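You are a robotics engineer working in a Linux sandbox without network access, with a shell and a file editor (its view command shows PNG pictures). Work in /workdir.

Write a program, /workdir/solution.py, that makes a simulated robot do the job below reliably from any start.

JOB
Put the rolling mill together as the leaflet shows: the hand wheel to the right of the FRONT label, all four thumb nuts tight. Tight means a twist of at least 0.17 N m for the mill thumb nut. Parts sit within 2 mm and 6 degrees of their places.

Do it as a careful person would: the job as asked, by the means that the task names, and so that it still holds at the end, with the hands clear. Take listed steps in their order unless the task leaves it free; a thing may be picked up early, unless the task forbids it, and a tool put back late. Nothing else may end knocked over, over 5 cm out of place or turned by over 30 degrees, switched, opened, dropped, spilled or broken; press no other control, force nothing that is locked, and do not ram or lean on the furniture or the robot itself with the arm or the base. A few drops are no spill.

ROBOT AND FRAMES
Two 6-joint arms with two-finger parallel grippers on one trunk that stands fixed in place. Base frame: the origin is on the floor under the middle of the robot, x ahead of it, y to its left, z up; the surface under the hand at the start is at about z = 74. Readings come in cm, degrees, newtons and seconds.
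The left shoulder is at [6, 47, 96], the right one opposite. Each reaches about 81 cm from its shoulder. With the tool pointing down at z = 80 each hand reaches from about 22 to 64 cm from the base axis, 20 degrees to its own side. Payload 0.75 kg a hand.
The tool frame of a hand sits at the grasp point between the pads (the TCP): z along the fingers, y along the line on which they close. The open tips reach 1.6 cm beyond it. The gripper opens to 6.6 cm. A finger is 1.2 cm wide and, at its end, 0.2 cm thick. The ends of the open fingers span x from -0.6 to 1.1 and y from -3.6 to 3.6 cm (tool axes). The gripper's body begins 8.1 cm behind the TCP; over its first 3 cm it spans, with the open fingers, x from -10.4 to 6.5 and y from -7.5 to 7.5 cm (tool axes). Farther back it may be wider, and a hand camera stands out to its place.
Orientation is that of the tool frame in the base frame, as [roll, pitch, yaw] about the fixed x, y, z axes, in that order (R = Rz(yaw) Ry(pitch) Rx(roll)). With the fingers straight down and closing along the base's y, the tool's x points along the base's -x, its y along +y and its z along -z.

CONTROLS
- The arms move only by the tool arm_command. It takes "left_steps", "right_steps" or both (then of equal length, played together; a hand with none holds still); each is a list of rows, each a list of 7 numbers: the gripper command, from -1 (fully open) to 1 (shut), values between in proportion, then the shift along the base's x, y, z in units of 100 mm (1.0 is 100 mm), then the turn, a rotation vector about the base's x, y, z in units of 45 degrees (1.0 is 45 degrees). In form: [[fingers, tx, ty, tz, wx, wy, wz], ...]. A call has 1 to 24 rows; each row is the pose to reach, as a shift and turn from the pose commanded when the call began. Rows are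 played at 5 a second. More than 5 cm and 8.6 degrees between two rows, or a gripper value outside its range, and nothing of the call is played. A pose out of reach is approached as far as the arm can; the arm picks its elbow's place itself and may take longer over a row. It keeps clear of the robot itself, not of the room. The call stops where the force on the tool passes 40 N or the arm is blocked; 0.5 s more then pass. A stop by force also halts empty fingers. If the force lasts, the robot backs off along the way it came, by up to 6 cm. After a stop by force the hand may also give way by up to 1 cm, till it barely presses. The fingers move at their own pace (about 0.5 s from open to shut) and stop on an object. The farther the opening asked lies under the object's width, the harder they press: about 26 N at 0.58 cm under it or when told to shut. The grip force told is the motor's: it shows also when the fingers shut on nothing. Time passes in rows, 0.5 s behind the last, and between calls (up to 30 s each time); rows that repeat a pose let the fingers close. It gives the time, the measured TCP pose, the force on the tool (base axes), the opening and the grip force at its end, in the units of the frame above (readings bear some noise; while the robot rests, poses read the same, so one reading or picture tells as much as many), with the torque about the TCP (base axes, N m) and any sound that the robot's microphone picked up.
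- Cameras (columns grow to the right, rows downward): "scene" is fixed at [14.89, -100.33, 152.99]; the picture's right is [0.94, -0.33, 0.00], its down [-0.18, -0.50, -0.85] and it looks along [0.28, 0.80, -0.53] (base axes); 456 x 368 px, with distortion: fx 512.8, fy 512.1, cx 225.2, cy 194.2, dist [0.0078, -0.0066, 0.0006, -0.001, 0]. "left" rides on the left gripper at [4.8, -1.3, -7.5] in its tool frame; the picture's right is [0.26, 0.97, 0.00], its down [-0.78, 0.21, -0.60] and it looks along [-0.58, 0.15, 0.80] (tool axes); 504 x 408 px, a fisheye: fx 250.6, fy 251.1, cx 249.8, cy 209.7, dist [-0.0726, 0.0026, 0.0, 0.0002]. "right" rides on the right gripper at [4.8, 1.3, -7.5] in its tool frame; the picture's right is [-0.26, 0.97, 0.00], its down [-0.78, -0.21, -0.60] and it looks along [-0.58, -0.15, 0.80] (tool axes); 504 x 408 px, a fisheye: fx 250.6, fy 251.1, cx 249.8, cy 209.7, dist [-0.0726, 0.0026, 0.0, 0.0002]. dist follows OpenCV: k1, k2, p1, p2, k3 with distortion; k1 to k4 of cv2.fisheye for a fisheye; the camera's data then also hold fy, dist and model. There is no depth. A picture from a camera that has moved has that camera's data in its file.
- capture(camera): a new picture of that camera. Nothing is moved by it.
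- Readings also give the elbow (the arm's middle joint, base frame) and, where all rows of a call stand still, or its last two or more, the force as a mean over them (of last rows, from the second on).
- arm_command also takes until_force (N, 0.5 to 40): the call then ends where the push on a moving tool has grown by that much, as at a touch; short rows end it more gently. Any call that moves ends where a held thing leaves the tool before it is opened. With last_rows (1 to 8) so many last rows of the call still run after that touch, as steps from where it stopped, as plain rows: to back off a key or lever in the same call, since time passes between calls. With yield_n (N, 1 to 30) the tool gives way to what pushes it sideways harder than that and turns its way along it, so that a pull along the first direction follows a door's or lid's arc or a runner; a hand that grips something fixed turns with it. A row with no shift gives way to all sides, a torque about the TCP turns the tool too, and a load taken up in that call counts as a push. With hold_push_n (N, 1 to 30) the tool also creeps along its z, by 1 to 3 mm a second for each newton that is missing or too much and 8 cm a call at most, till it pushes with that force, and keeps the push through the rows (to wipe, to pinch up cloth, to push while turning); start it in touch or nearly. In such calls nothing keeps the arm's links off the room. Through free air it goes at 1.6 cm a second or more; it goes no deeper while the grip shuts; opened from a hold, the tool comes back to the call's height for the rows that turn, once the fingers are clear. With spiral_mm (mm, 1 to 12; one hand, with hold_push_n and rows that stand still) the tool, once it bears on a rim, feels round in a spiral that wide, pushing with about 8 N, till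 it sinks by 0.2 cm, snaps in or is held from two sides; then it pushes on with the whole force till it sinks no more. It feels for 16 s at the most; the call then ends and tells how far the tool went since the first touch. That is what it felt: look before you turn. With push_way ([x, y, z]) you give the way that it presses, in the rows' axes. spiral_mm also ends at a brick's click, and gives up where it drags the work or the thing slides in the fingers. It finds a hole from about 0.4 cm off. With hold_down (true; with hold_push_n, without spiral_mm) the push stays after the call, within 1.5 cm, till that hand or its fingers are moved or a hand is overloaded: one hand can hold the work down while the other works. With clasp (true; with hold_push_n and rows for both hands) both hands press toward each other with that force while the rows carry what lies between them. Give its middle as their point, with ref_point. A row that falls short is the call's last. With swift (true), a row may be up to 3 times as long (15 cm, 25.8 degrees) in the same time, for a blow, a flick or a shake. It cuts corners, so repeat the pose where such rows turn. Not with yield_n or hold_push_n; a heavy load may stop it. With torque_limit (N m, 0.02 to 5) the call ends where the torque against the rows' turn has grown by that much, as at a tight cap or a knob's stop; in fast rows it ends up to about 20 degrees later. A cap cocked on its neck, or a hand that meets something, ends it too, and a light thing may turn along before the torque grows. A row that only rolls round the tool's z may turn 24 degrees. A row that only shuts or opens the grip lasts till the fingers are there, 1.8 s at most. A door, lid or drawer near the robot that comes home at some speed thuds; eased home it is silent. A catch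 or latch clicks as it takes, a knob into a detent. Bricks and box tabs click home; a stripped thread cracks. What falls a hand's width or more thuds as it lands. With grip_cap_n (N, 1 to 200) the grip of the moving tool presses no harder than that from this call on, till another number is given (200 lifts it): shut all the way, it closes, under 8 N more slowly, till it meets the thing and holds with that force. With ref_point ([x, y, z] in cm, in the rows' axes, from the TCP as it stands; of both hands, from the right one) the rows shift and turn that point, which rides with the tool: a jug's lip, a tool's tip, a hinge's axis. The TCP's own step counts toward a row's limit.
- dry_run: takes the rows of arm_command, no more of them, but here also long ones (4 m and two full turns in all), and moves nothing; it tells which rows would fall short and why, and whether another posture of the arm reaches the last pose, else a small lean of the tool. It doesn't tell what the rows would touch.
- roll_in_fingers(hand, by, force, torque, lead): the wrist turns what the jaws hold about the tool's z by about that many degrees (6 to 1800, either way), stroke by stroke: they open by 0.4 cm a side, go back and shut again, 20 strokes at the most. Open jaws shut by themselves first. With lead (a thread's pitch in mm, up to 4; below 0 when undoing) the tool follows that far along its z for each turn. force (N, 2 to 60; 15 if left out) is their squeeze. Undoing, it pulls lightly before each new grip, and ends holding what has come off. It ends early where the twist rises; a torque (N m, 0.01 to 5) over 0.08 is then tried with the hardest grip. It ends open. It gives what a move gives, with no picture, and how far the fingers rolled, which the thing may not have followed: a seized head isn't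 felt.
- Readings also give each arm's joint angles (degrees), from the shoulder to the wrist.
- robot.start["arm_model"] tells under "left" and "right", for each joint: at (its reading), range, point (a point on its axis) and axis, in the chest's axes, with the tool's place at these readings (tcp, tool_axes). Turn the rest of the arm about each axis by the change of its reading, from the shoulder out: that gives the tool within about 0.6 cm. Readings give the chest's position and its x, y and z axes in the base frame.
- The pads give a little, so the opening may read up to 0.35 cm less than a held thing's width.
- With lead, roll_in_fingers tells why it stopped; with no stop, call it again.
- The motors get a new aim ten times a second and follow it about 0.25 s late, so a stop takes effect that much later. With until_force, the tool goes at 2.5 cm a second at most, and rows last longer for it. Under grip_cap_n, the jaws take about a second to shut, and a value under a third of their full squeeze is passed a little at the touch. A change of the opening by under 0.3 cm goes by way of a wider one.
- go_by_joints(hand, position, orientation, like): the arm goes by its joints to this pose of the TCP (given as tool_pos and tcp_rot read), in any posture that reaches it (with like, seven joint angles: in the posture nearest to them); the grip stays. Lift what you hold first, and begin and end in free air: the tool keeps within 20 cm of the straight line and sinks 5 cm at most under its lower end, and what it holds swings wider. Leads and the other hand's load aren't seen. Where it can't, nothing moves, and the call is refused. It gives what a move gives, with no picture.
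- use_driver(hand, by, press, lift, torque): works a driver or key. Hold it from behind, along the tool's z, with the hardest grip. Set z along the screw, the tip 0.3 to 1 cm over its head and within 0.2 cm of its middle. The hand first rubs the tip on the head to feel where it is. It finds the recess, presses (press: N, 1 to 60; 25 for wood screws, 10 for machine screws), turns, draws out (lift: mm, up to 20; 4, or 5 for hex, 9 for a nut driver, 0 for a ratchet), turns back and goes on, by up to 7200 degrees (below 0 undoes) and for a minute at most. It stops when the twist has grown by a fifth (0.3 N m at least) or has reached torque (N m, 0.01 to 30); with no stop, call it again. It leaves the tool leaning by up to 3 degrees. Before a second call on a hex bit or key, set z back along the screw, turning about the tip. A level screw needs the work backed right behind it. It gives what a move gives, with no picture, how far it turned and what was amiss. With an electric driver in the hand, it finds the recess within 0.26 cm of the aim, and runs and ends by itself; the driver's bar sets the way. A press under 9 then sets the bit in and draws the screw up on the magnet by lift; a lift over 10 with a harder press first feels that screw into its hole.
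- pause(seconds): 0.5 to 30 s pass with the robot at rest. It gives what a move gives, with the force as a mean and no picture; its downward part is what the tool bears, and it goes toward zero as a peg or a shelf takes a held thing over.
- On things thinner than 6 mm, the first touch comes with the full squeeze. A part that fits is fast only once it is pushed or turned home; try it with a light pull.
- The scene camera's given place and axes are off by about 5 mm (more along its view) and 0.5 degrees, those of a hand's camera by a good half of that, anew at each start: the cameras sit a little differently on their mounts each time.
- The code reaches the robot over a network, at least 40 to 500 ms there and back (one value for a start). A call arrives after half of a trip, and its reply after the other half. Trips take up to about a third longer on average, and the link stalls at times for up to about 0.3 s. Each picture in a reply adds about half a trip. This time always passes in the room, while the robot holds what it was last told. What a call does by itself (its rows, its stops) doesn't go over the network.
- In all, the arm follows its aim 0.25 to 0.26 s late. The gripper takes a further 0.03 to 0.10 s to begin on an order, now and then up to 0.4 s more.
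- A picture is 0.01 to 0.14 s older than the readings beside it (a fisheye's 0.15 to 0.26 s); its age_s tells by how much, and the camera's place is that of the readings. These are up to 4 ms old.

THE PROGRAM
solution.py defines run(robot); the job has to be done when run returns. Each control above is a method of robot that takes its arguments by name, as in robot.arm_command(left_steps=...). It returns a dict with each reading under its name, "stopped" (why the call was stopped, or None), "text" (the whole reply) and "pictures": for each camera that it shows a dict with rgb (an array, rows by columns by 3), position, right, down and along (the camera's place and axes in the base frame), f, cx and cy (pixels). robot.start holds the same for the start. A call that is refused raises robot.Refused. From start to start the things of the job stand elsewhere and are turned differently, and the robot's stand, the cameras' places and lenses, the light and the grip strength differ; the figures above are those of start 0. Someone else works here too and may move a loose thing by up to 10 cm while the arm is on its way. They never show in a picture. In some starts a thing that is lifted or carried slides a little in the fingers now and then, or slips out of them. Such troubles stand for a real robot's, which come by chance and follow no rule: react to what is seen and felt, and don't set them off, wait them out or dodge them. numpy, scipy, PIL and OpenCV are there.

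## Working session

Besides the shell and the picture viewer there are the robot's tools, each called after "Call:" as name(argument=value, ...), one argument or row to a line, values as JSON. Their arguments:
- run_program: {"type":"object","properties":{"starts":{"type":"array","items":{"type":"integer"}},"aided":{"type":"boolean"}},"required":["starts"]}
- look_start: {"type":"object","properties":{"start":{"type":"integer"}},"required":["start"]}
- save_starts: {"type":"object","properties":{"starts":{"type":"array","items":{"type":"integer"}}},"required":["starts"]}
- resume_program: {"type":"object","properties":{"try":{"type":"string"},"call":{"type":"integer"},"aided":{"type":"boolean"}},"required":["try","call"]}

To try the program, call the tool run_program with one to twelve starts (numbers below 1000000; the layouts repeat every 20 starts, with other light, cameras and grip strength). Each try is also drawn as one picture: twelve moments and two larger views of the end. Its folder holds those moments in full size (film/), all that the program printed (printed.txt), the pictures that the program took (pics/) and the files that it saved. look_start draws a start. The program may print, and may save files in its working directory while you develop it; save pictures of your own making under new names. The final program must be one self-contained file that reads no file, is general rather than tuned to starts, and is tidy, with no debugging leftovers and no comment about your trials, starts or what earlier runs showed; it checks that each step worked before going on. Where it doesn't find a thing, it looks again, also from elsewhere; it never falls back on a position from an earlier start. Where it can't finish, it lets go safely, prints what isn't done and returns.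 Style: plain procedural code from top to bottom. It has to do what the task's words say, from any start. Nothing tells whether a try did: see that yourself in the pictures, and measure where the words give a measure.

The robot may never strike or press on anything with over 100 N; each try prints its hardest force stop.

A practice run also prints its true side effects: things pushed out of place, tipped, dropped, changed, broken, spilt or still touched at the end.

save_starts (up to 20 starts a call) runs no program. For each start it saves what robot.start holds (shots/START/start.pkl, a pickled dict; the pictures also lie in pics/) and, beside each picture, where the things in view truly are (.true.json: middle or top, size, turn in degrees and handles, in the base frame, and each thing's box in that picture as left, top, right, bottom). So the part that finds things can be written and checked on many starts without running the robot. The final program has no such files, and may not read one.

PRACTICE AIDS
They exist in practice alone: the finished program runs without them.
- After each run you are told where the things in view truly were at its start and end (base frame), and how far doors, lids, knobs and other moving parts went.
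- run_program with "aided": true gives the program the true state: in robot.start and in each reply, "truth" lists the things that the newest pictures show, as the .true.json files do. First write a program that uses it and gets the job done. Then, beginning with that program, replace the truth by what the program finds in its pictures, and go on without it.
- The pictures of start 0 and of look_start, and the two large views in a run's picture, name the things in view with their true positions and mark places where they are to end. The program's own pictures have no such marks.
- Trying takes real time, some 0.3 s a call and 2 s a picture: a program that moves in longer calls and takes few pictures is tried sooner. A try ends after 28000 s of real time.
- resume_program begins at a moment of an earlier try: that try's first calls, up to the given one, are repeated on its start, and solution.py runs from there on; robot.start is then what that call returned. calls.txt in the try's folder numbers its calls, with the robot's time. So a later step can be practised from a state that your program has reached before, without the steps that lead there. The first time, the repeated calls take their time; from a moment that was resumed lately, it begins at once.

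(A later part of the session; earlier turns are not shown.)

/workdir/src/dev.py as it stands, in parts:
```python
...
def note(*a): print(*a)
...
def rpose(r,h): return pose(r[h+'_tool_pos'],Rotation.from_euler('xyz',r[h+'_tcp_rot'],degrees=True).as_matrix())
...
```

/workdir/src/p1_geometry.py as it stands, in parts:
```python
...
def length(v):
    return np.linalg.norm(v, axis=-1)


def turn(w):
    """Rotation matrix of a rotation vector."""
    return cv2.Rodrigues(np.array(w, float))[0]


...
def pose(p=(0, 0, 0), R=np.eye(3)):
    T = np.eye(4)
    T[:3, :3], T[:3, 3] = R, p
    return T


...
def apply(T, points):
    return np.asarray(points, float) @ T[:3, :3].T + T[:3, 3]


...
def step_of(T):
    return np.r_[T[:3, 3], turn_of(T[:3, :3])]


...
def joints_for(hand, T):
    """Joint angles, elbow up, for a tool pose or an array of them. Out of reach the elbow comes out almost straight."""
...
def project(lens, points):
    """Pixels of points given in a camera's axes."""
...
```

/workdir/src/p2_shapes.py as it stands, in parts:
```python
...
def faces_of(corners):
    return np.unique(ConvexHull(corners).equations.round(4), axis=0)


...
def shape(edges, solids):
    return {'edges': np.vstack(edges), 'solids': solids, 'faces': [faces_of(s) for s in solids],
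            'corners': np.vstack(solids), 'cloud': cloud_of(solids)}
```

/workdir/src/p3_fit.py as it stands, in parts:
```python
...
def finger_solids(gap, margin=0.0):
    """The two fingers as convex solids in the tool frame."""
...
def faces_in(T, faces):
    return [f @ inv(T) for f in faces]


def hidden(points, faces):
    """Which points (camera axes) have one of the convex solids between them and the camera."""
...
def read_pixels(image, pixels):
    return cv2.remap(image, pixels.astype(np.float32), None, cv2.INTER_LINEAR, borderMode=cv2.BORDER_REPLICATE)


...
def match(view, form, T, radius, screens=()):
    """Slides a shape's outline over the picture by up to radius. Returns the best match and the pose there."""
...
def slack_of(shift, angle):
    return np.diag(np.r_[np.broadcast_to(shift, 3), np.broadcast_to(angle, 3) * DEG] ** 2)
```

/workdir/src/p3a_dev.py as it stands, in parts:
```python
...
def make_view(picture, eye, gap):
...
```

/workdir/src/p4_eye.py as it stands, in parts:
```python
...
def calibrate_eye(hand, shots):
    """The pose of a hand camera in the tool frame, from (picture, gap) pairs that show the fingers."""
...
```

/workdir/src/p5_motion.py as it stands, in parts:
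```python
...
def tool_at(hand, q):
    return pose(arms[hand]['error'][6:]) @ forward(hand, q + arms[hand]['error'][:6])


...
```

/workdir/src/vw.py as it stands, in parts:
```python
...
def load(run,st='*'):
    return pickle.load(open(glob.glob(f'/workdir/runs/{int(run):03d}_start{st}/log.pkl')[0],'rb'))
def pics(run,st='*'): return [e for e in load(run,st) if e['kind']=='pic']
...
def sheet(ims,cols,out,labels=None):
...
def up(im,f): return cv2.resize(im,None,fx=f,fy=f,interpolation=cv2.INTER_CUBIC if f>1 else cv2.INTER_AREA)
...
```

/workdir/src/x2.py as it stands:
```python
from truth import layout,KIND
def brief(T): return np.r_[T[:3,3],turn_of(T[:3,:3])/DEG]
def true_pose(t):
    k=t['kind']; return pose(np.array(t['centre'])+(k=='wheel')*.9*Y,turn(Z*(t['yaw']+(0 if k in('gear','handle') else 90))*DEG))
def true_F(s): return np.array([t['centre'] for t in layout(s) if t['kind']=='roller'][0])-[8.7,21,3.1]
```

Call:
run_program(
  starts=[100,101,103,104,107,109,110,111,134,117,118,122],
)

```text
start 100: the program ran to its end; ended at 169 s after 97 calls; force stops 0; side effects: none; picture: runs/014_start100/film.png
truly, at the start (base frame, cm): bronze bearing block middle [35.1, 28.9, 75.6], turned -172.0 degrees; bronze bearing block middle [51.6, 34.9, 74.8], turned 74.0 degrees; hand wheel roller middle [55.4, 23.1, 77.9], turned -90.0 degrees; double bearing block middle [40.4, 28.2, 76.3], turned 121.0 degrees; double bearing block middle [59.8, 36.6, 75.5], turned -94.0 degrees; plain roller middle [62.7, 24.0, 77.9], turned -90.0 degrees; blue bearing cap middle [47.0, 15.2, 76.0], turned 28.0 degrees; blue bearing cap middle [72.6, 27.3, 75.2], turned -128.0 degrees; mill yoke middle [65.5, -18.4, 76.5], turned 170.0 degrees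; adjusting gear middle [42.8, -15.4, 75.8], turned -89.0 degrees; adjusting gear middle [51.8, -28.1, 75.6], turned 18.0 degrees; gap handle middle [32.9, -4.1, 76.4], turned 97.0 degrees; mill thumb nut middle [40.1, 20.6, 75.5], turned 104.0 degrees; mill thumb nut middle [40.0, 3.2, 75.5], turned -90.0 degrees; mill thumb nut middle [40.1, -1.7, 75.5], turned -130.0 degrees; mill thumb nut middle [40.0, -8.4, 75.5], turned -90.0 degrees
truly, at the end (base frame, cm): bronze bearing block middle [35.1, 28.9, 75.6], turned -172.0 degrees; bronze bearing block middle [51.6, 34.9, 74.8], turned 74.0 degrees; hand wheel roller middle [55.4, 23.1, 77.9], turned -90.0 degrees; double bearing block middle [40.4, 28.2, 76.3], turned 121.0 degrees; double bearing block middle [59.8, 36.6, 75.5], turned -94.0 degrees; plain roller middle [62.7, 24.0, 77.9], turned -90.0 degrees; blue bearing cap middle [47.0, 15.2, 76.0], turned 28.0 degrees; blue bearing cap middle [72.6, 27.3, 75.2], turned -128.0 degrees; mill yoke middle [65.5, -18.4, 76.5], turned 170.0 degrees; adjusting gear middle [42.8, -15.4, 75.8], turned -89.0 degrees; adjusting gear middle [51.8, -28.1, 75.6], turned 18.0 degrees; gap handle middle [32.9, -4.1, 76.4], turned 97.0 degrees; mill thumb nut middle [40.1, 20.6, 75.5], turned 104.0 degrees; mill thumb nut middle [40.0, 3.2, 75.5], turned -90.0 degrees; mill thumb nut middle [40.1, -1.7, 75.5], turned -130.0 degrees; mill thumb nut middle [40.0, -8.4, 75.5], turned -90.0 degrees

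start 101: the program ran to its end; ended at 170 s after 104 calls; force stops 0; side effects: none; picture: runs/014_start101/film.png
truly, at the start (base frame, cm): bronze bearing block middle [35.2, -3.4, 75.6], turned 102.0 degrees; bronze bearing block middle [51.2, 39.7, 74.8], turned 23.0 degrees; hand wheel roller middle [55.4, 23.1, 77.9], turned -90.0 degrees; double bearing block middle [33.0, 6.9, 75.9], turned 85.0 degrees; double bearing block middle [70.0, 18.2, 75.2], turned -169.0 degrees; plain roller middle [62.7, 24.0, 77.9], turned -90.0 degrees; blue bearing cap middle [37.5, 14.8, 76.0], turned -145.0 degrees; blue bearing cap middle [51.4, 34.1, 75.7], turned 17.0 degrees; mill yoke middle [58.6, -19.3, 77.1], turned -160.0 degrees; adjusting gear middle [44.3, 17.7, 75.8], turned -63.0 degrees; adjusting gear middle [44.5, -29.9, 75.0], turned 111.0 degrees; gap handle middle [35.8, -28.3, 76.9], turned -7.0 degrees; mill thumb nut middle [40.0, 9.0, 75.5], turned -90.0 degrees; mill thumb nut middle [40.0, 3.2, 75.5], turned -90.0 degrees; mill thumb nut middle [40.0, -2.6, 75.5], turned -90.0 degrees; mill thumb nut middle [38.9, -8.6, 75.5], turned 172.0 degrees
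truly, at the end (base frame, cm): bronze bearing block middle [35.2, -3.4, 75.6], turned 102.0 degrees; bronze bearing block middle [51.2, 39.7, 74.8], turned 23.0 degrees; hand wheel roller middle [55.4, 23.1, 77.9], turned -90.0 degrees; double bearing block middle [33.0, 6.9, 75.9], turned 85.0 degrees; double bearing block middle [70.0, 18.2, 75.2], turned -169.0 degrees; plain roller middle [62.7, 24.0, 77.9], turned -90.0 degrees; blue bearing cap middle [37.5, 14.8, 76.0], turned -145.0 degrees; blue bearing cap middle [51.4, 34.1, 75.7], turned 17.0 degrees; mill yoke middle [58.6, -19.3, 77.1], turned -160.0 degrees; adjusting gear middle [44.3, 17.7, 75.8], turned -63.0 degrees; adjusting gear middle [44.5, -29.9, 75.0], turned 111.0 degrees; gap handle middle [35.8, -28.3, 76.9], turned -7.0 degrees; mill thumb nut middle [40.0, 9.0, 75.5], turned -90.0 degrees; mill thumb nut middle [40.0, 3.2, 75.5], turned -90.0 degrees; mill thumb nut middle [40.0, -2.6, 75.5], turned -90.0 degrees; mill thumb nut middle [38.9, -8.6, 75.5], turned 172.0 degrees

start 103: the program ran to its end; ended at 159 s after 105 calls; force stops 0; side effects: none; picture: runs/014_start103/film.png
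truly, at the start (base frame, cm): bronze bearing block middle [43.0, 37.7, 74.8], turned 54.0 degrees; bronze bearing block middle [44.9, 18.8, 75.6], turned 0.0 degrees; hand wheel roller middle [55.4, 23.1, 77.9], turned -90.0 degrees; double bearing block middle [34.6, 24.4, 76.0], turned 75.0 degrees; double bearing block middle [50.5, 41.6, 75.5], turned -24.0 degrees; plain roller middle [62.7, 24.0, 77.9], turned -90.0 degrees; blue bearing cap middle [35.4, -1.7, 76.0], turned -163.0 degrees; blue bearing cap middle [68.5, 20.4, 75.6], turned -28.0 degrees; mill yoke middle [62.9, -13.3, 77.1], turned 6.0 degrees; adjusting gear middle [33.7, -13.9, 75.5], turned -3.0 degrees; adjusting gear middle [50.2, -32.5, 75.0], turned -44.0 degrees; gap handle middle [46.8, -22.3, 77.2], turned 95.0 degrees; mill thumb nut middle [38.1, 14.1, 75.5], turned -27.0 degrees; mill thumb nut middle [39.4, 5.1, 75.5], turned -38.0 degrees; mill thumb nut middle [40.0, -2.6, 75.5], turned -90.0 degrees; mill thumb nut middle [40.0, -8.4, 75.5], turned -90.0 degrees
truly, at the end (base frame, cm): bronze bearing block middle [43.0, 37.7, 74.8], turned 54.0 degrees; bronze bearing block middle [44.9, 18.8, 75.6], turned 0.0 degrees; hand wheel roller middle [55.4, 23.1, 77.9], turned -90.0 degrees; double bearing block middle [34.6, 24.4, 76.0], turned 75.0 degrees; double bearing block middle [50.5, 41.6, 75.5], turned -24.0 degrees; plain roller middle [62.7, 24.0, 77.9], turned -90.0 degrees; blue bearing cap middle [35.4, -1.7, 76.0], turned -163.0 degrees; blue bearing cap middle [68.5, 20.4, 75.6], turned -28.0 degrees; mill yoke middle [62.9, -13.3, 77.1], turned 6.0 degrees; adjusting gear middle [33.7, -13.9, 75.5], turned -3.0 degrees; adjusting gear middle [50.2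, -32.5, 75.0], turned -44.0 degrees; gap handle middle [46.8, -22.3, 77.2], turned 95.0 degrees; mill thumb nut middle [38.1, 14.1, 75.5], turned -27.0 degrees; mill thumb nut middle [39.4, 5.1, 75.5], turned -38.0 degrees; mill thumb nut middle [40.0, -2.6, 75.5], turned -90.0 degrees; mill thumb nut middle [40.0, -8.4, 75.5], turned -90.0 degrees

start 104: the program ran to its end; ended at 132 s after 101 calls; force stops 0; side effects: none; picture: runs/014_start104/film.png
truly, at the start (base frame, cm): bronze bearing block middle [30.1, 32.3, 75.6], turned 133.0 degrees; bronze bearing block middle [63.0, 33.2, 75.2], turned 178.0 degrees; hand wheel roller middle [50.4, 28.1, 77.9], turned -90.0 degrees; double bearing block middle [56.1, 39.7, 75.9], turned -73.0 degrees; double bearing block middle [26.9, 25.7, 75.5], turned 3.0 degrees; plain roller middle [57.7, 29.0, 77.9], turned -90.0 degrees; blue bearing cap middle [54.5, -3.4, 76.0], turned -120.0 degrees; blue bearing cap middle [30.2, 39.6, 75.6], turned -61.0 degrees; mill yoke middle [47.8, -22.4, 76.3], turned -79.0 degrees; adjusting gear middle [29.5, 10.9, 75.7], turned -85.0 degrees; adjusting gear middle [27.6, -3.8, 75.4], turned 66.0 degrees; gap handle middle [34.1, -17.4, 77.2], turned 53.0 degrees; mill thumb nut middle [34.9, 16.8, 75.5], turned -148.0 degrees; mill thumb nut middle [35.0, 8.2, 75.5], turned -90.0 degrees; mill thumb nut middle [35.0, 2.4, 75.5], turned -90.0 degrees; mill thumb nut middle [35.0, -3.4, 75.5], turned -90.0 degrees
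truly, at the end (base frame, cm): bronze bearing block middle [30.1, 32.3, 75.6], turned 133.0 degrees; bronze bearing block middle [63.0, 33.2, 75.2], turned 178.0 degrees; hand wheel roller middle [50.4, 28.1, 77.9], turned -90.0 degrees; double bearing block middle [56.1, 39.7, 75.9], turned -73.0 degrees; double bearing block middle [26.9, 25.7, 75.5], turned 3.0 degrees; plain roller middle [57.7, 29.0, 77.9], turned -90.0 degrees; blue bearing cap middle [54.5, -3.4, 76.0], turned -120.0 degrees; blue bearing cap middle [30.2, 39.6, 75.6], turned -61.0 degrees; mill yoke middle [47.8, -22.4, 76.3], turned -79.0 degrees; adjusting gear middle [29.5, 10.9, 75.7], turned -85.0 degrees; adjusting gear middle [27.6, -3.8, 75.4], turned 66.0 degrees; gap handle middle [34.1, -17.4, 77.2], turned 53.0 degrees; mill thumb nut middle [34.9, 16.8, 75.5], turned -148.0 degrees; mill thumb nut middle [35.0, 8.2, 75.5], turned -90.0 degrees; mill thumb nut middle [35.0, 2.4, 75.5], turned -90.0 degrees; mill thumb nut middle [35.0, -3.4, 75.5], turned -90.0 degrees

start 107: the program ran to its end; ended at 179 s after 117 calls; force stops 0; side effects: none; picture: runs/014_start107/film.png
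truly, at the start (base frame, cm): bronze bearing block middle [39.7, 25.0, 75.6], turned 145.0 degrees; bronze bearing block middle [63.4, 8.3, 75.6], turned -17.0 degrees; hand wheel roller middle [55.4, 23.1, 77.9], turned -90.0 degrees; double bearing block middle [35.2, -10.2, 76.3], turned 170.0 degrees; double bearing block middle [44.4, 14.0, 76.3], turned -70.0 degrees; plain roller middle [62.7, 24.0, 77.9], turned -90.0 degrees; blue bearing cap middle [63.9, 38.7, 75.2], turned -154.0 degrees; blue bearing cap middle [47.7, 40.7, 75.2], turned 47.0 degrees; mill yoke middle [64.5, -24.0, 76.6], turned 88.0 degrees; adjusting gear middle [50.9, -11.7, 75.8], turned 20.0 degrees; adjusting gear middle [51.0, -24.2, 75.8], turned -1.0 degrees; gap handle middle [36.8, -24.4, 77.2], turned 170.0 degrees; mill thumb nut middle [42.0, 8.4, 75.5], turned -167.0 degrees; mill thumb nut middle [40.0, 3.2, 75.5], turned -90.0 degrees; mill thumb nut middle [40.0, -2.6, 75.5], turned -90.0 degrees; mill thumb nut middle [41.3, -11.3, 75.5], turned 157.0 degrees
truly, at the end (base frame, cm): bronze bearing block middle [39.7, 25.0, 75.6], turned 145.0 degrees; bronze bearing block middle [63.4, 8.3, 75.6], turned -17.0 degrees; hand wheel roller middle [55.4, 23.1, 77.9], turned -90.0 degrees; double bearing block middle [35.2, -10.2, 76.3], turned 170.0 degrees; double bearing block middle [44.4, 14.0, 76.3], turned -70.0 degrees; plain roller middle [62.7, 24.0, 77.9], turned -90.0 degrees; blue bearing cap middle [63.9, 38.7, 75.2], turned -154.0 degrees; blue bearing cap middle [47.7, 40.7, 75.2], turned 47.0 degrees; mill yoke middle [64.5, -24.0, 76.6], turned 88.0 degrees; adjusting gear middle [50.9, -11.7, 75.8], turned 20.0 degrees; adjusting gear middle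 [51.0, -24.2, 75.8], turned -1.0 degrees; gap handle middle [36.8, -24.4, 77.2], turned 170.0 degrees; mill thumb nut middle [42.0, 8.4, 75.5], turned -167.0 degrees; mill thumb nut middle [40.0, 3.2, 75.5], turned -90.0 degrees; mill thumb nut middle [40.0, -2.6, 75.5], turned -90.0 degrees; mill thumb nut middle [41.3, -11.3, 75.5], turned 157.0 degrees

start 109: the program ran to its end; ended at 153 s after 104 calls; force stops 0; side effects: none; picture: runs/014_start109/film.png
truly, at the start (base frame, cm): bronze bearing block middle [64.1, 11.7, 75.6], turned -34.0 degrees; bronze bearing block middle [55.8, 34.3, 75.2], turned -74.0 degrees; hand wheel roller middle [55.4, 23.1, 77.9], turned -90.0 degrees; double bearing block middle [68.8, 20.4, 75.9], turned 96.0 degrees; double bearing block middle [41.2, 10.4, 76.3], turned 174.0 degrees; plain roller middle [62.7, 24.0, 77.9], turned -90.0 degrees; blue bearing cap middle [57.4, 41.4, 75.2], turned 176.0 degrees; blue bearing cap middle [37.9, 40.7, 75.2], turned 134.0 degrees; mill yoke middle [59.5, -17.0, 77.1], turned -90.0 degrees; adjusting gear middle [54.2, -32.0, 75.0], turned -108.0 degrees; adjusting gear middle [48.1, -18.5, 75.8], turned 10.0 degrees; gap handle middle [35.2, -21.6, 77.2], turned 56.0 degrees; mill thumb nut middle [41.3, 15.5, 75.5], turned 165.0 degrees; mill thumb nut middle [40.0, 3.2, 75.5], turned -90.0 degrees; mill thumb nut middle [40.0, -2.6, 75.5], turned -90.0 degrees; mill thumb nut middle [41.7, -8.6, 75.5], turned 159.0 degrees
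truly, at the end (base frame, cm): bronze bearing block middle [64.1, 11.7, 75.6], turned -34.0 degrees; bronze bearing block middle [55.8, 34.3, 75.2], turned -74.0 degrees; hand wheel roller middle [55.4, 23.1, 77.9], turned -90.0 degrees; double bearing block middle [68.8, 20.4, 75.9], turned 96.0 degrees; double bearing block middle [41.2, 10.4, 76.3], turned 174.0 degrees; plain roller middle [62.7, 24.0, 77.9], turned -90.0 degrees; blue bearing cap middle [57.4, 41.4, 75.2], turned 176.0 degrees; blue bearing cap middle [37.9, 40.7, 75.2], turned 134.0 degrees; mill yoke middle [59.5, -17.0, 77.1], turned -90.0 degrees; adjusting gear middle [54.2, -32.0, 75.0], turned -108.0 degrees; adjusting gear middle [48.1, -18.5, 75.8], turned 10.0 degrees; gap handle middle [35.2, -21.6, 77.2], turned 56.0 degrees; mill thumb nut middle [41.3, 15.5, 75.5], turned 165.0 degrees; mill thumb nut middle [40.0, 3.2, 75.5], turned -90.0 degrees; mill thumb nut middle [40.0, -2.6, 75.5], turned -90.0 degrees; mill thumb nut middle [41.7, -8.6, 75.5], turned 159.0 degrees

start 110: the program ran to its end; ended at 143 s after 104 calls; force stops 0; side effects: none; picture: runs/014_start110/film.png
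truly, at the start (base frame, cm): bronze bearing block middle [59.7, 34.3, 75.3], turned 161.0 degrees; bronze bearing block middle [36.2, 26.7, 75.6], turned 4.0 degrees; hand wheel roller middle [55.4, 23.1, 77.9], turned -90.0 degrees; double bearing block middle [48.9, 33.7, 76.0], turned 32.0 degrees; double bearing block middle [31.5, 15.3, 75.2], turned 171.0 degrees; plain roller middle [62.7, 24.0, 77.9], turned -90.0 degrees; blue bearing cap middle [46.3, 39.9, 75.2], turned -174.0 degrees; blue bearing cap middle [44.0, -8.5, 76.0], turned -15.0 degrees; mill yoke middle [55.3, -12.9, 77.0], turned 97.0 degrees; adjusting gear middle [33.2, -8.8, 75.5], turned 166.0 degrees; adjusting gear middle [52.8, -28.4, 75.5], turned 94.0 degrees; gap handle middle [35.8, -21.8, 77.2], turned -177.0 degrees; mill thumb nut middle [39.7, 12.1, 75.5], turned -6.0 degrees; mill thumb nut middle [40.4, 4.9, 75.5], turned -9.0 degrees; mill thumb nut middle [40.0, -2.6, 75.5], turned -90.0 degrees; mill thumb nut middle [40.0, -8.4, 75.5], turned -90.0 degrees
truly, at the end (base frame, cm): bronze bearing block middle [59.7, 34.3, 75.3], turned 161.0 degrees; bronze bearing block middle [36.2, 26.7, 75.6], turned 4.0 degrees; hand wheel roller middle [55.4, 23.1, 77.9], turned -90.0 degrees; double bearing block middle [48.9, 33.7, 76.0], turned 32.0 degrees; double bearing block middle [31.5, 15.3, 75.2], turned 171.0 degrees; plain roller middle [62.7, 24.0, 77.9], turned -90.0 degrees; blue bearing cap middle [46.3, 39.9, 75.2], turned -174.0 degrees; blue bearing cap middle [44.0, -8.5, 76.0], turned -15.0 degrees; mill yoke middle [55.3, -12.9, 77.0], turned 97.0 degrees; adjusting gear middle [33.2, -8.8, 75.5], turned 166.0 degrees; adjusting gear middle [52.8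, -28.4, 75.5], turned 94.0 degrees; gap handle middle [35.8, -21.8, 77.2], turned -177.0 degrees; mill thumb nut middle [39.7, 12.1, 75.5], turned -6.0 degrees; mill thumb nut middle [40.4, 4.9, 75.5], turned -9.0 degrees; mill thumb nut middle [40.0, -2.6, 75.5], turned -90.0 degrees; mill thumb nut middle [40.0, -8.4, 75.5], turned -90.0 degrees

start 111: the program ran to its end; ended at 124 s after 102 calls; force stops 0; side effects: none; picture: runs/014_start111/film.png
truly, at the start (base frame, cm): bronze bearing block middle [29.1, 19.7, 75.4], turned 162.0 degrees; bronze bearing block middle [34.6, 17.0, 75.6], turned -23.0 degrees; hand wheel roller middle [50.4, 23.1, 77.9], turned -90.0 degrees; double bearing block middle [28.0, 4.3, 75.5], turned -156.0 degrees; plain roller middle [57.7, 24.0, 77.9], turned -90.0 degrees; blue bearing cap middle [50.5, 34.8, 75.6], turned 121.0 degrees; blue bearing cap middle [35.3, 27.5, 76.0], turned -141.0 degrees; mill yoke middle [48.9, -28.2, 76.3], turned 105.0 degrees; adjusting gear middle [61.3, -15.6, 75.8], turned 88.0 degrees; adjusting gear middle [27.6, -15.4, 75.4], turned -123.0 degrees; gap handle middle [60.0, -24.4, 77.2], turned -66.0 degrees; mill thumb nut middle [36.4, 11.5, 75.5], turned 53.0 degrees; mill thumb nut middle [35.0, 3.2, 75.5], turned -90.0 degrees; mill thumb nut middle [36.2, -3.4, 75.5], turned -75.0 degrees; mill thumb nut middle [36.0, -11.8, 75.5], turned 167.0 degrees; mill frame middle [49.0, 3.0, 81.1], turned -90.0 degrees
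truly, at the end (base frame, cm): bronze bearing block middle [29.1, 19.7, 75.4], turned 162.0 degrees; bronze bearing block middle [34.6, 17.0, 75.6], turned -23.0 degrees; hand wheel roller middle [50.4, 23.1, 77.9], turned -90.0 degrees; double bearing block middle [28.0, 4.3, 75.5], turned -156.0 degrees; double bearing block middle [59.2, 6.9, 76.3], turned -16.0 degrees; plain roller middle [57.7, 24.0, 77.9], turned -90.0 degrees; blue bearing cap middle [50.5, 34.8, 75.6], turned 121.0 degrees; blue bearing cap middle [35.3, 27.5, 76.0], turned -141.0 degrees; mill yoke middle [48.9, -28.2, 76.3], turned 105.0 degrees; adjusting gear middle [61.3, -15.6, 75.8], turned 88.0 degrees; adjusting gear middle [27.6, -15.4, 75.4], turned -123.0 degrees; gap handle middle [60.0, -24.4, 77.2], turned -66.0 degrees; mill thumb nut middle [36.4, 11.5, 75.5], turned 53.0 degrees; mill thumb nut middle [35.0, 3.2, 75.5], turned -90.0 degrees; mill thumb nut middle [36.2, -3.4, 75.5], turned -75.0 degrees; mill thumb nut middle [36.0, -11.8, 75.5], turned 167.0 degrees

start 134: the program ran to its end; ended at 158 s after 98 calls; force stops 0; side effects: none; picture: runs/014_start134/film.png
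truly, at the start (base frame, cm): bronze bearing block middle [35.7, 25.8, 75.6], turned 106.0 degrees; bronze bearing block middle [67.8, 10.0, 75.3], turned -8.0 degrees; hand wheel roller middle [55.4, 23.1, 77.9], turned -90.0 degrees; double bearing block middle [55.3, 34.8, 75.9], turned -72.0 degrees; double bearing block middle [48.0, -10.7, 76.3], turned -124.0 degrees; plain roller middle [62.7, 24.0, 77.9], turned -90.0 degrees; blue bearing cap middle [37.7, 19.2, 76.0], turned -108.0 degrees; blue bearing cap middle [34.5, 38.4, 75.2], turned -94.0 degrees; mill yoke middle [59.5, -17.0, 77.1], turned -90.0 degrees; adjusting gear middle [48.6, -19.2, 75.8], turned 48.0 degrees; adjusting gear middle [34.6, -26.9, 75.7], turned 13.0 degrees; gap handle middle [54.6, -30.2, 76.4], turned 152.0 degrees; mill thumb nut middle [41.7, 9.1, 75.5], turned 133.0 degrees; mill thumb nut middle [40.0, 3.2, 75.5], turned -90.0 degrees; mill thumb nut middle [40.0, -2.6, 75.5], turned -90.0 degrees; mill thumb nut middle [40.6, -7.3, 75.5], turned -7.0 degrees
truly, at the end (base frame, cm): bronze bearing block middle [35.7, 25.8, 75.6], turned 106.0 degrees; bronze bearing block middle [67.8, 10.0, 75.3], turned -8.0 degrees; hand wheel roller middle [55.4, 23.1, 77.9], turned -90.0 degrees; double bearing block middle [55.3, 34.8, 75.9], turned -72.0 degrees; double bearing block middle [48.0, -10.7, 76.3], turned -124.0 degrees; plain roller middle [62.7, 24.0, 77.9], turned -90.0 degrees; blue bearing cap middle [37.7, 19.2, 76.0], turned -108.0 degrees; blue bearing cap middle [34.5, 38.4, 75.2], turned -94.0 degrees; mill yoke middle [59.5, -17.0, 77.1], turned -90.0 degrees; adjusting gear middle [48.6, -19.2, 75.8], turned 48.0 degrees; adjusting gear middle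 [34.6, -26.9, 75.7], turned 13.0 degrees; gap handle middle [54.6, -30.2, 76.4], turned 152.0 degrees; mill thumb nut middle [41.7, 9.1, 75.5], turned 133.0 degrees; mill thumb nut middle [40.0, 3.2, 75.5], turned -90.0 degrees; mill thumb nut middle [40.0, -2.6, 75.5], turned -90.0 degrees; mill thumb nut middle [40.6, -7.3, 75.5], turned -7.0 degrees

start 117: the program ran to its end; ended at 142 s after 104 calls; force stops 0; side effects: none; picture: runs/014_start117/film.png
truly, at the start (base frame, cm): bronze bearing block middle [27.0, 24.0, 74.8], turned -78.0 degrees; bronze bearing block middle [56.8, 13.9, 75.6], turned 7.0 degrees; hand wheel roller middle [50.4, 23.1, 77.9], turned -90.0 degrees; double bearing block middle [28.9, 12.0, 76.1], turned 30.0 degrees; double bearing block middle [50.3, -8.4, 76.3], turned 101.0 degrees; plain roller middle [57.7, 24.0, 77.9], turned -90.0 degrees; blue bearing cap middle [52.9, 34.6, 75.6], turned -66.0 degrees; blue bearing cap middle [61.0, -5.8, 76.0], turned -42.0 degrees; mill yoke middle [54.5, -17.0, 77.1], turned -90.0 degrees; adjusting gear middle [43.2, -32.3, 75.0], turned -117.0 degrees; adjusting gear middle [27.9, -4.5, 75.4], turned -42.0 degrees; gap handle middle [30.8, -25.5, 77.2], turned -117.0 degrees; mill thumb nut middle [34.7, 14.4, 75.5], turned -10.0 degrees; mill thumb nut middle [33.9, 4.8, 75.5], turned 139.0 degrees; mill thumb nut middle [35.0, -2.6, 75.5], turned -90.0 degrees; mill thumb nut middle [34.1, -12.5, 75.5], turned 8.0 degrees
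truly, at the end (base frame, cm): bronze bearing block middle [27.0, 24.0, 74.8], turned -78.0 degrees; bronze bearing block middle [56.8, 13.9, 75.6], turned 7.0 degrees; hand wheel roller middle [50.4, 23.1, 77.9], turned -90.0 degrees; double bearing block middle [28.9, 12.0, 76.1], turned 30.0 degrees; double bearing block middle [50.3, -8.4, 76.3], turned 101.0 degrees; plain roller middle [57.7, 24.0, 77.9], turned -90.0 degrees; blue bearing cap middle [52.9, 34.6, 75.6], turned -66.0 degrees; blue bearing cap middle [61.0, -5.8, 76.0], turned -42.0 degrees; mill yoke middle [54.5, -17.0, 77.1], turned -90.0 degrees; adjusting gear middle [43.2, -32.3, 75.0], turned -117.0 degrees; adjusting gear middle [27.9, -4.5, 75.4], turned -42.0 degrees; gap handle middle [30.8, -25.5, 77.2], turned -117.0 degrees; mill thumb nut middle [34.7, 14.4, 75.5], turned -10.0 degrees; mill thumb nut middle [33.9, 4.8, 75.5], turned 139.0 degrees; mill thumb nut middle [35.0, -2.6, 75.5], turned -90.0 degrees; mill thumb nut middle [34.1, -12.5, 75.5], turned 8.0 degrees

start 118: the program ran to its end; ended at 132 s after 97 calls; force stops 0; side effects: none; picture: runs/014_start118/film.png
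truly, at the start (base frame, cm): bronze bearing block middle [31.4, 39.9, 74.8], turned 124.0 degrees; bronze bearing block middle [28.0, -2.4, 74.8], turned 28.0 degrees; hand wheel roller middle [50.4, 23.1, 77.9], turned -90.0 degrees; double bearing block middle [37.1, 29.2, 76.3], turned 134.0 degrees; double bearing block middle [45.5, 36.1, 75.2], turned 64.0 degrees; plain roller middle [57.7, 24.0, 77.9], turned -90.0 degrees; blue bearing cap middle [28.4, 20.9, 75.7], turned -62.0 degrees; blue bearing cap middle [38.7, 12.1, 76.0], turned 132.0 degrees; mill yoke middle [59.5, -11.6, 76.1], turned -90.0 degrees; adjusting gear middle [40.8, -32.1, 75.0], turned 40.0 degrees; adjusting gear middle [51.4, -26.9, 75.8], turned -103.0 degrees; gap handle middle [27.9, -20.4, 76.4], turned 108.0 degrees; mill thumb nut middle [33.8, 13.1, 75.5], turned -176.0 degrees; mill thumb nut middle [35.0, 3.2, 75.5], turned -90.0 degrees; mill thumb nut middle [34.2, -4.2, 75.5], turned -129.0 degrees; mill thumb nut middle [35.0, -8.4, 75.5], turned -90.0 degrees
truly, at the end (base frame, cm): bronze bearing block middle [31.4, 39.9, 74.8], turned 124.0 degrees; bronze bearing block middle [28.0, -2.4, 74.8], turned 28.0 degrees; hand wheel roller middle [50.4, 23.1, 77.9], turned -90.0 degrees; double bearing block middle [37.1, 29.2, 76.3], turned 134.0 degrees; double bearing block middle [45.5, 36.1, 75.2], turned 64.0 degrees; plain roller middle [57.7, 24.0, 77.9], turned -90.0 degrees; blue bearing cap middle [28.4, 20.9, 75.7], turned -62.0 degrees; blue bearing cap middle [38.7, 12.1, 76.0], turned 132.0 degrees; mill yoke middle [59.5, -11.6, 76.1], turned -90.0 degrees; adjusting gear middle [40.8, -32.1, 75.0], turned 40.0 degrees; adjusting gear middle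 [51.4, -26.9, 75.8], turned -103.0 degrees; gap handle middle [27.9, -20.4, 76.4], turned 108.0 degrees; mill thumb nut middle [33.8, 13.1, 75.5], turned -176.0 degrees; mill thumb nut middle [35.0, 3.2, 75.5], turned -90.0 degrees; mill thumb nut middle [34.2, -4.2, 75.5], turned -129.0 degrees; mill thumb nut middle [35.0, -8.4, 75.5], turned -90.0 degrees

start 122: the program ran to its end; ended at 150 s after 103 calls; force stops 0; side effects: none; picture: runs/014_start122/film.png
truly, at the start (base frame, cm): bronze bearing block middle [46.0, 42.3, 74.8], turned 164.0 degrees; bronze bearing block middle [72.9, 22.9, 75.3], turned -169.0 degrees; hand wheel roller middle [60.4, 28.1, 77.9], turned -90.0 degrees; double bearing block middle [37.9, 28.6, 75.5], turned 3.0 degrees; double bearing block middle [37.7, -0.3, 75.5], turned -104.0 degrees; plain roller middle [67.7, 29.0, 77.9], turned -90.0 degrees; blue bearing cap middle [62.1, 42.7, 75.2], turned -52.0 degrees; blue bearing cap middle [49.5, -0.9, 76.0], turned -74.0 degrees; mill yoke middle [65.8, -21.4, 76.5], turned -34.0 degrees; adjusting gear middle [38.3, -16.8, 75.5], turned 85.0 degrees; adjusting gear middle [45.1, -26.9, 75.0], turned -20.0 degrees; gap handle middle [53.8, -15.6, 77.2], turned -93.0 degrees; mill thumb nut middle [44.6, 15.3, 75.5], turned -113.0 degrees; mill thumb nut middle [45.0, 8.2, 75.5], turned -90.0 degrees; mill thumb nut middle [45.0, 2.4, 75.5], turned -90.0 degrees; mill thumb nut middle [43.7, -5.8, 75.5], turned 110.0 degrees
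truly, at the end (base frame, cm): bronze bearing block middle [46.0, 42.3, 74.8], turned 164.0 degrees; bronze bearing block middle [72.9, 22.9, 75.3], turned -169.0 degrees; hand wheel roller middle [60.4, 28.1, 77.9], turned -90.0 degrees; double bearing block middle [37.9, 28.6, 75.5], turned 3.0 degrees; double bearing block middle [37.7, -0.3, 75.5], turned -104.0 degrees; plain roller middle [67.7, 29.0, 77.9], turned -90.0 degrees; blue bearing cap middle [62.1, 42.7, 75.2], turned -52.0 degrees; blue bearing cap middle [49.5, -0.9, 76.0], turned -74.0 degrees; mill yoke middle [65.8, -21.4, 76.5], turned -34.0 degrees; adjusting gear middle [38.3, -16.8, 75.5], turned 85.0 degrees; adjusting gear middle [45.1, -26.9, 75.0], turned -20.0 degrees; gap handle middle [53.8, -15.6, 77.2], turned -93.0 degrees; mill thumb nut middle [44.6, 15.3, 75.5], turned -113.0 degrees; mill thumb nut middle [45.0, 8.2, 75.5], turned -90.0 degrees; mill thumb nut middle [45.0, 2.4, 75.5], turned -90.0 degrees; mill thumb nut middle [43.7, -5.8, 75.5], turned 110.0 degrees
```

```bash
cd /workdir
cat runs/014_start100/out.txt runs/014_start117/out.txt; grep -h "no view\|!!" runs/014*/out.txt | head; du -sh runs; df -h /workdir | tail -1; cd src; python -c "
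from vw import *
ims=[];lab=[]
for s in (100,101,103,104,107,109,110,111,134,117,118,122):
  P=[p for p in pics(14,s) if p['tag']=='survey']
  for i in (6,13): ims.append(up(P[i]['pic']['rgb'][::-1,::-1],.52)); lab.append(s)
sheet(ims,6,'a.png',lab)"
```

```text
[31 51s] settle 0 [-0.11  0.03 -0.18] [ 0.    0.   -0.09] [ 0.    0.   -0.09  0.01 -0.1   0.02]
[39 63s] settle 1 [-0.04 -0.15  0.24] [ 0.11 -0.06  0.12] [ 0.   -0.04  0.14  0.04  0.22 -0.1 ]
[46 73s] settle 0 [ 0.07  0.03 -0.07] [ 0.03  0.02 -0.03] [ 0.03  0.02 -0.03  0.    0.   -0.1 ]
[56 86s] settle 3 [ 0.05  0.17 -0.2 ] [ 0.09  0.05 -0.03] [-0.01  0.01  0.   -0.16  0.16 -0.08]
[56 86s] [ 0.33  1.87  0.7  -0.04  0.14  0.28 -0.25  0.63  0.07 -0.16  0.04 -0.25]
[88 129s] settle 0 [-0.03  0.02  0.03] [0.05 0.04 0.03] [ 0.05  0.04  0.03 -0.1   0.    0.03]
[96 139s] settle 1 [ 0.06 -0.03  0.05] [0.17 0.03 0.63] [-0.03  0.01  0.08  0.17  0.08  0.14]
[96 139s] [ 0.32  2.18  1.26  0.08  0.13  0.43 -0.34  0.91  0.51 -0.02 -0.03 -0.22]
[34 44s] settle 1 [-0.13 -0.16  0.11] [-0.06  0.01 -0.07] [-0.03  0.06 -0.07  0.22 -0.04 -0.  ]
[42 57s] settle 1 [-0.21 -0.41  0.17] [ 0.1  -0.05  0.08] [ 0.05  0.05  0.03 -0.07  0.3   0.31]
[50 66s] settle 1 [-0.08 -0.26  0.02] [-0.13 -0.01 -0.29] [ 0.02 -0.06 -0.07 -0.07  0.12 -0.02]
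[50 66s] [ 0.27  1.6   1.04  0.01 -0.07  0.36 -0.37  0.41  0.33 -0.3  -0.13 -0.08]
[82 111s] settle 2 [-0.14 -0.12  0.01] [ 0.08 -0.08  0.06] [-0.02 -0.02  0.11  0.16  0.16  0.14]
[95 125s] settle 6 [-0.21  0.27  0.09] [0.22 0.1  0.47] [ 0.02  0.06  0.02 -0.03  0.72  0.07]
[103 136s] settle 1 [-0.42 -0.06 -0.55] [-0.06  0.   -0.32] [ 0.03  0.    0.04 -0.    0.    0.31]
[103 136s] [ 0.09  1.78  1.08 -0.03 -0.01  0.15 -0.32  0.38  0.16 -0.15 -0.1  -0.18]
[51 76s] no view bronze [67.8 10.  75.3]
1.1G	runs
/dev/vda        252G  2.6G   79G   4% /
```

View /workdir/v/a.png

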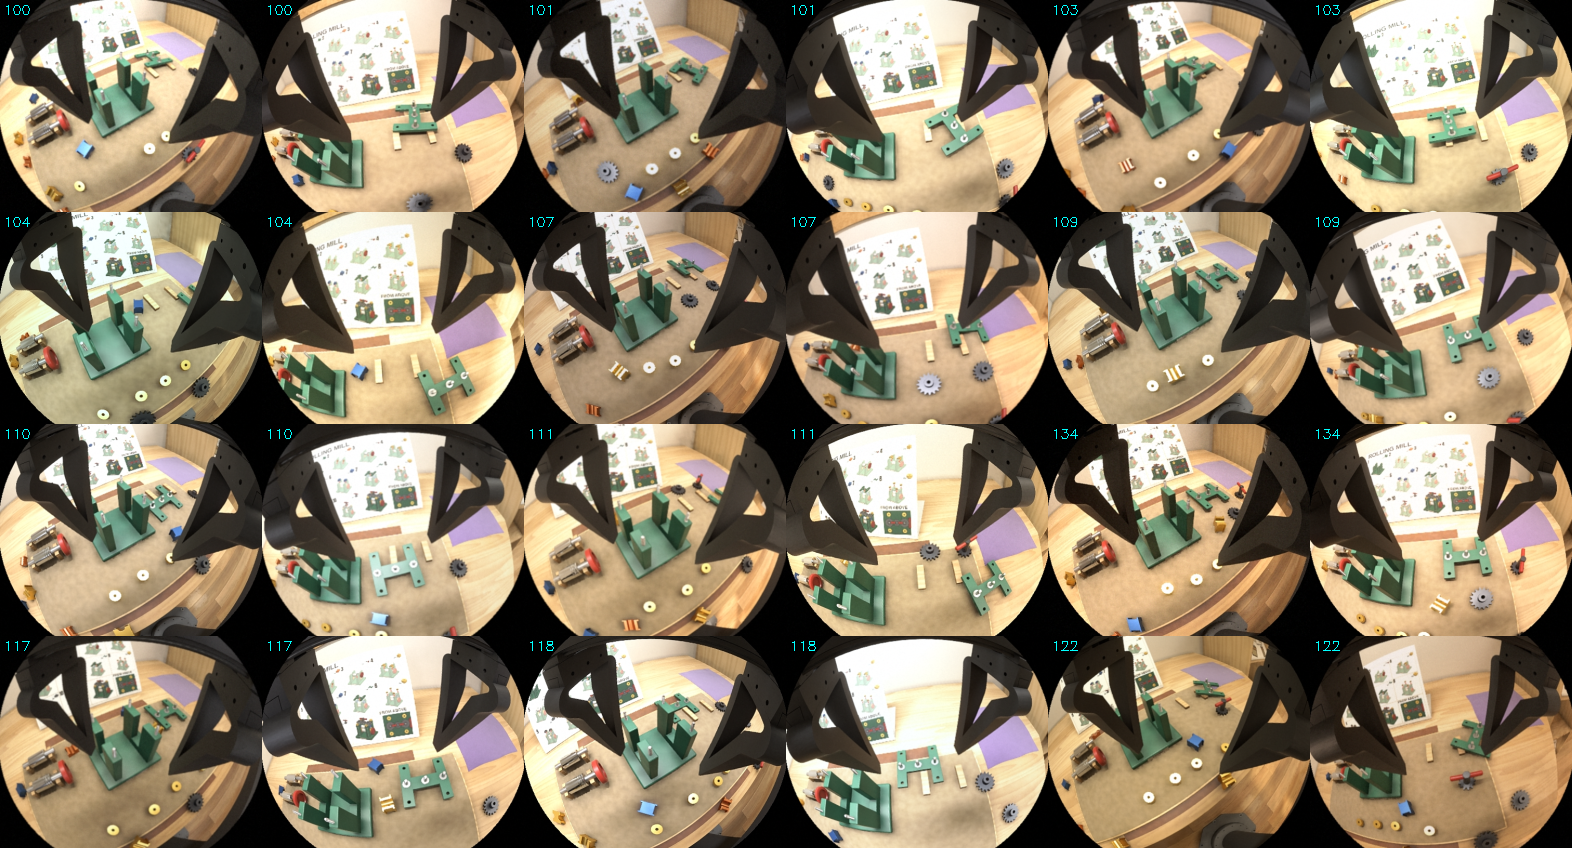

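```bash
cd /workdir/src && cat > t9.py <<'E'
from dev import *
exec(open('x2.py').read())
STARTS=(100,101,103,104,107,109,110,111,134,117,118,122)
def camera_of(view): return tool_at(view['hand'],view['q'])@arms[view['hand']]['eye']
def locate(view,kind,T,slack,spread=0):
    C=camera_of(view); G=inv(C)@T
    screens=faces_in(inv(C)@state['mill'],SHAPES['frame']['faces']) if kind!='frame' else []
    r=fit(view,SHAPES[kind],G,slack,screens,(12,7,4,3,2) if kind=='frame' else (6,4,3,2),match(view,SHAPES[kind],G,2*spread,screens)[1] if spread else G)
    r['seen']=r['pose']; r['pose']=C@r['pose']; return r
def calibrate(views,mill):
    obs=[]; x=np.r_[np.zeros(18),mill[:3,3],0]; sd=np.r_[np.array([.7,.5,.5,2,2,2])*DEG,.5,.5,.5]
    def res(x):
        arms['left']['error'],arms['right']['error']=x[:9],x[9:18]; M=pose(x[18:21],turn(Z*x[21]))
        return np.concatenate([W@step_of(inv(camera_of(v)@S)@M) for v,S,W in obs]+[x[:9]/sd,x[9:18]/sd,[(x[20]-74.8)/.01]])
    sc=[]
    for v in views:
        r=locate(v,'frame',mill,slack_of(1.5,4),1.2); sc.append(r['score'])
        if r['score']>.35 and r['count']>40:
            obs.append((v,r['seen'],np.linalg.inv(np.linalg.cholesky(r['slack']+slack_of(.06,.12)))))
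            o=least_squares(res,x,loss='soft_l1',f_scale=2,x_scale=np.r_[sd,sd,1,1,1,.02],max_nfev=4); x=o.x; res(x); mill=pose(x[18:21],turn(Z*x[21]))
    note('cal',len(obs),round(np.std(o.fun),2),(x[:6]/DEG).round(1),(x[9:15]/DEG).round(1),x[18:20],round(x[21]/DEG,1))
    return mill
if __name__=='__main__':
  out={}
  for s in STARTS:
    P=pics(14,s)
    for h in SIDE: arms[h]={'error':np.zeros(9),'eye':calibrate_eye(h,[(p['pic'],p['r'][h+'_finger_gap']) for p in P if p['tag']=='finger' and p['h']==h])}
    def mk(p):
        h=p['h']; v=make_view(p['pic'],arms[h]['eye'],p['r'][h+'_finger_gap']); v.update(hand=h,q=joints_for(h,rpose(p['r'],h))); return v
    V=[mk(p) for p in P if p['tag']=='survey']
    state['mill']=M=calibrate([V[i] for i in (4,13,2,11,3,12,5,14,6,15,7,16,8,17,1,10)],pose(true_F(s)))
    out[s]=dict(arms={h:dict(a) for h,a in arms.items()},mill=M)
  pickle.dump(out,open('cal14.pkl','wb'))
E
rm m3.pkl; time python t9.py; cat > t10.py <<'E'
from t9 import *
C=pickle.load(open('cal14.pkl','rb')); ims=[]
for s in (104,122):
    arms.update(C[s]['arms']); M=C[s]['mill']; xs=np.arange(32,-28,-.12); ys=np.arange(50,-45,-.12)
    G=np.stack(np.broadcast_arrays(xs[:,None],ys[None],0.3),-1); W=apply(M,G); st=[]
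    for p in pics(14,s):
        if p['tag']=='finger': continue
        h=p['h']; Cm=tool_at(h,joints_for(h,rpose(p['r'],h)))@arms[h]['eye']; L=apply(inv(Cm),W); px=project(p['pic'],L)
        im=read_pixels(p['pic']['rgb'],px).astype(np.float32)
        fa=faces_in(inv(arms[h]['eye']),[faces_of(s) for s in finger_solids(6.6,0.15)])+faces_in(inv(Cm)@M,SHAPES['frame']['faces'])
        hid=cv2.resize(hidden(L[::3,::3].reshape(-1,3),fa).reshape(L[::3,::3].shape[:2]).astype(np.float32),(len(ys),len(xs)))
        w=(1-hid)*(length(px-[250,210])<235)*(px[...,1]>3)*(px[...,1]<404)*((Cm[2,3]-75)/length(L))**40
        st.append(np.dstack([im*w[...,None],w]))
    S=sum(st); im=(S[...,:3]/(S[...,3:]+1e-30)).astype(np.uint8)
    for x in range(-25,31,5):
        for y in range(-45,51,5): cv2.circle(im,(int((50-y)/.12),int((32-x)/.12)),2 if x%10==0 and y%10==0 else 1,(0,0,255) if x*y else (255,0,255),-1)
    ims.append(im)
sheet(ims,2,'a.png')
E
python t10.py
```

```text
cal 16 8.95 [-0.2  0.   0.   0.8  0.7  1.2] [-0. -0. -0.  0. -0.  0.] [54.02  2.68] -0.3
cal 15 9.76 [ 0.1 -0.1 -0.1 -0.5 -1.3 -0.5] [ 0. -0. -0. -0. -0.  0.] [53.76  3.25] 0.2
cal 16 1.07 [-0.1  0.1  0.2  0.3 -0.3 -0.6] [ 0.   0.1  0.3 -0.7 -0.2 -1.4] [54.06  2.85] -0.0
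cal 12 8.89 [0. 0. 0. 0. 0. 0.] [0. 0. 0. 0. 0. 0.] [49.  8.] 0.0
cal 15 4.77 [ 0.   0.1  0.1 -0.5  0.9 -1.4] [ 0.5 -0.1 -0.1 -1.8 -1.8 -1.4] [54.24  2.7 ] 0.4
cal 14 15.11 [0. 0. 0. 0. 0. 0.] [0. 0. 0. 0. 0. 0.] [54.  3.] 0.0
cal 14 8.87 [-0.2  0.   0.  -0.3 -0.   1.7] [-0.4  0.3  0.3 -1.8  3.3  1. ] [53.97  3.41] -0.1
cal 14 10.07 [-0.1 -0.   0.1  1.8  1.5  1.1] [-0.  0. -0.  0. -0.  0.] [49.41  2.65] -0.3
cal 16 10.15 [0. 0. 0. 0. 0. 0.] [0. 0. 0. 0. 0. 0.] [54.  3.] 0.0
cal 13 1.07 [-1.  -0.1  0.   3.5 -0.7 -1.3] [-0.8  0.1  0.2  1.3 -0.5 -1.2] [49.19  2.76] -0.1
cal 13 9.63 [0. 0. 0. 0. 0. 0.] [0. 0. 0. 0. 0. 0.] [49.  3.] 0.0
cal 15 14.33 [0. 0. 0. 0. 0. 0.] [0. 0. 0. 0. 0. 0.] [59.  8.] 0.0
real	0m56.776s
user	0m51.928s
sys	0m1.343s
```

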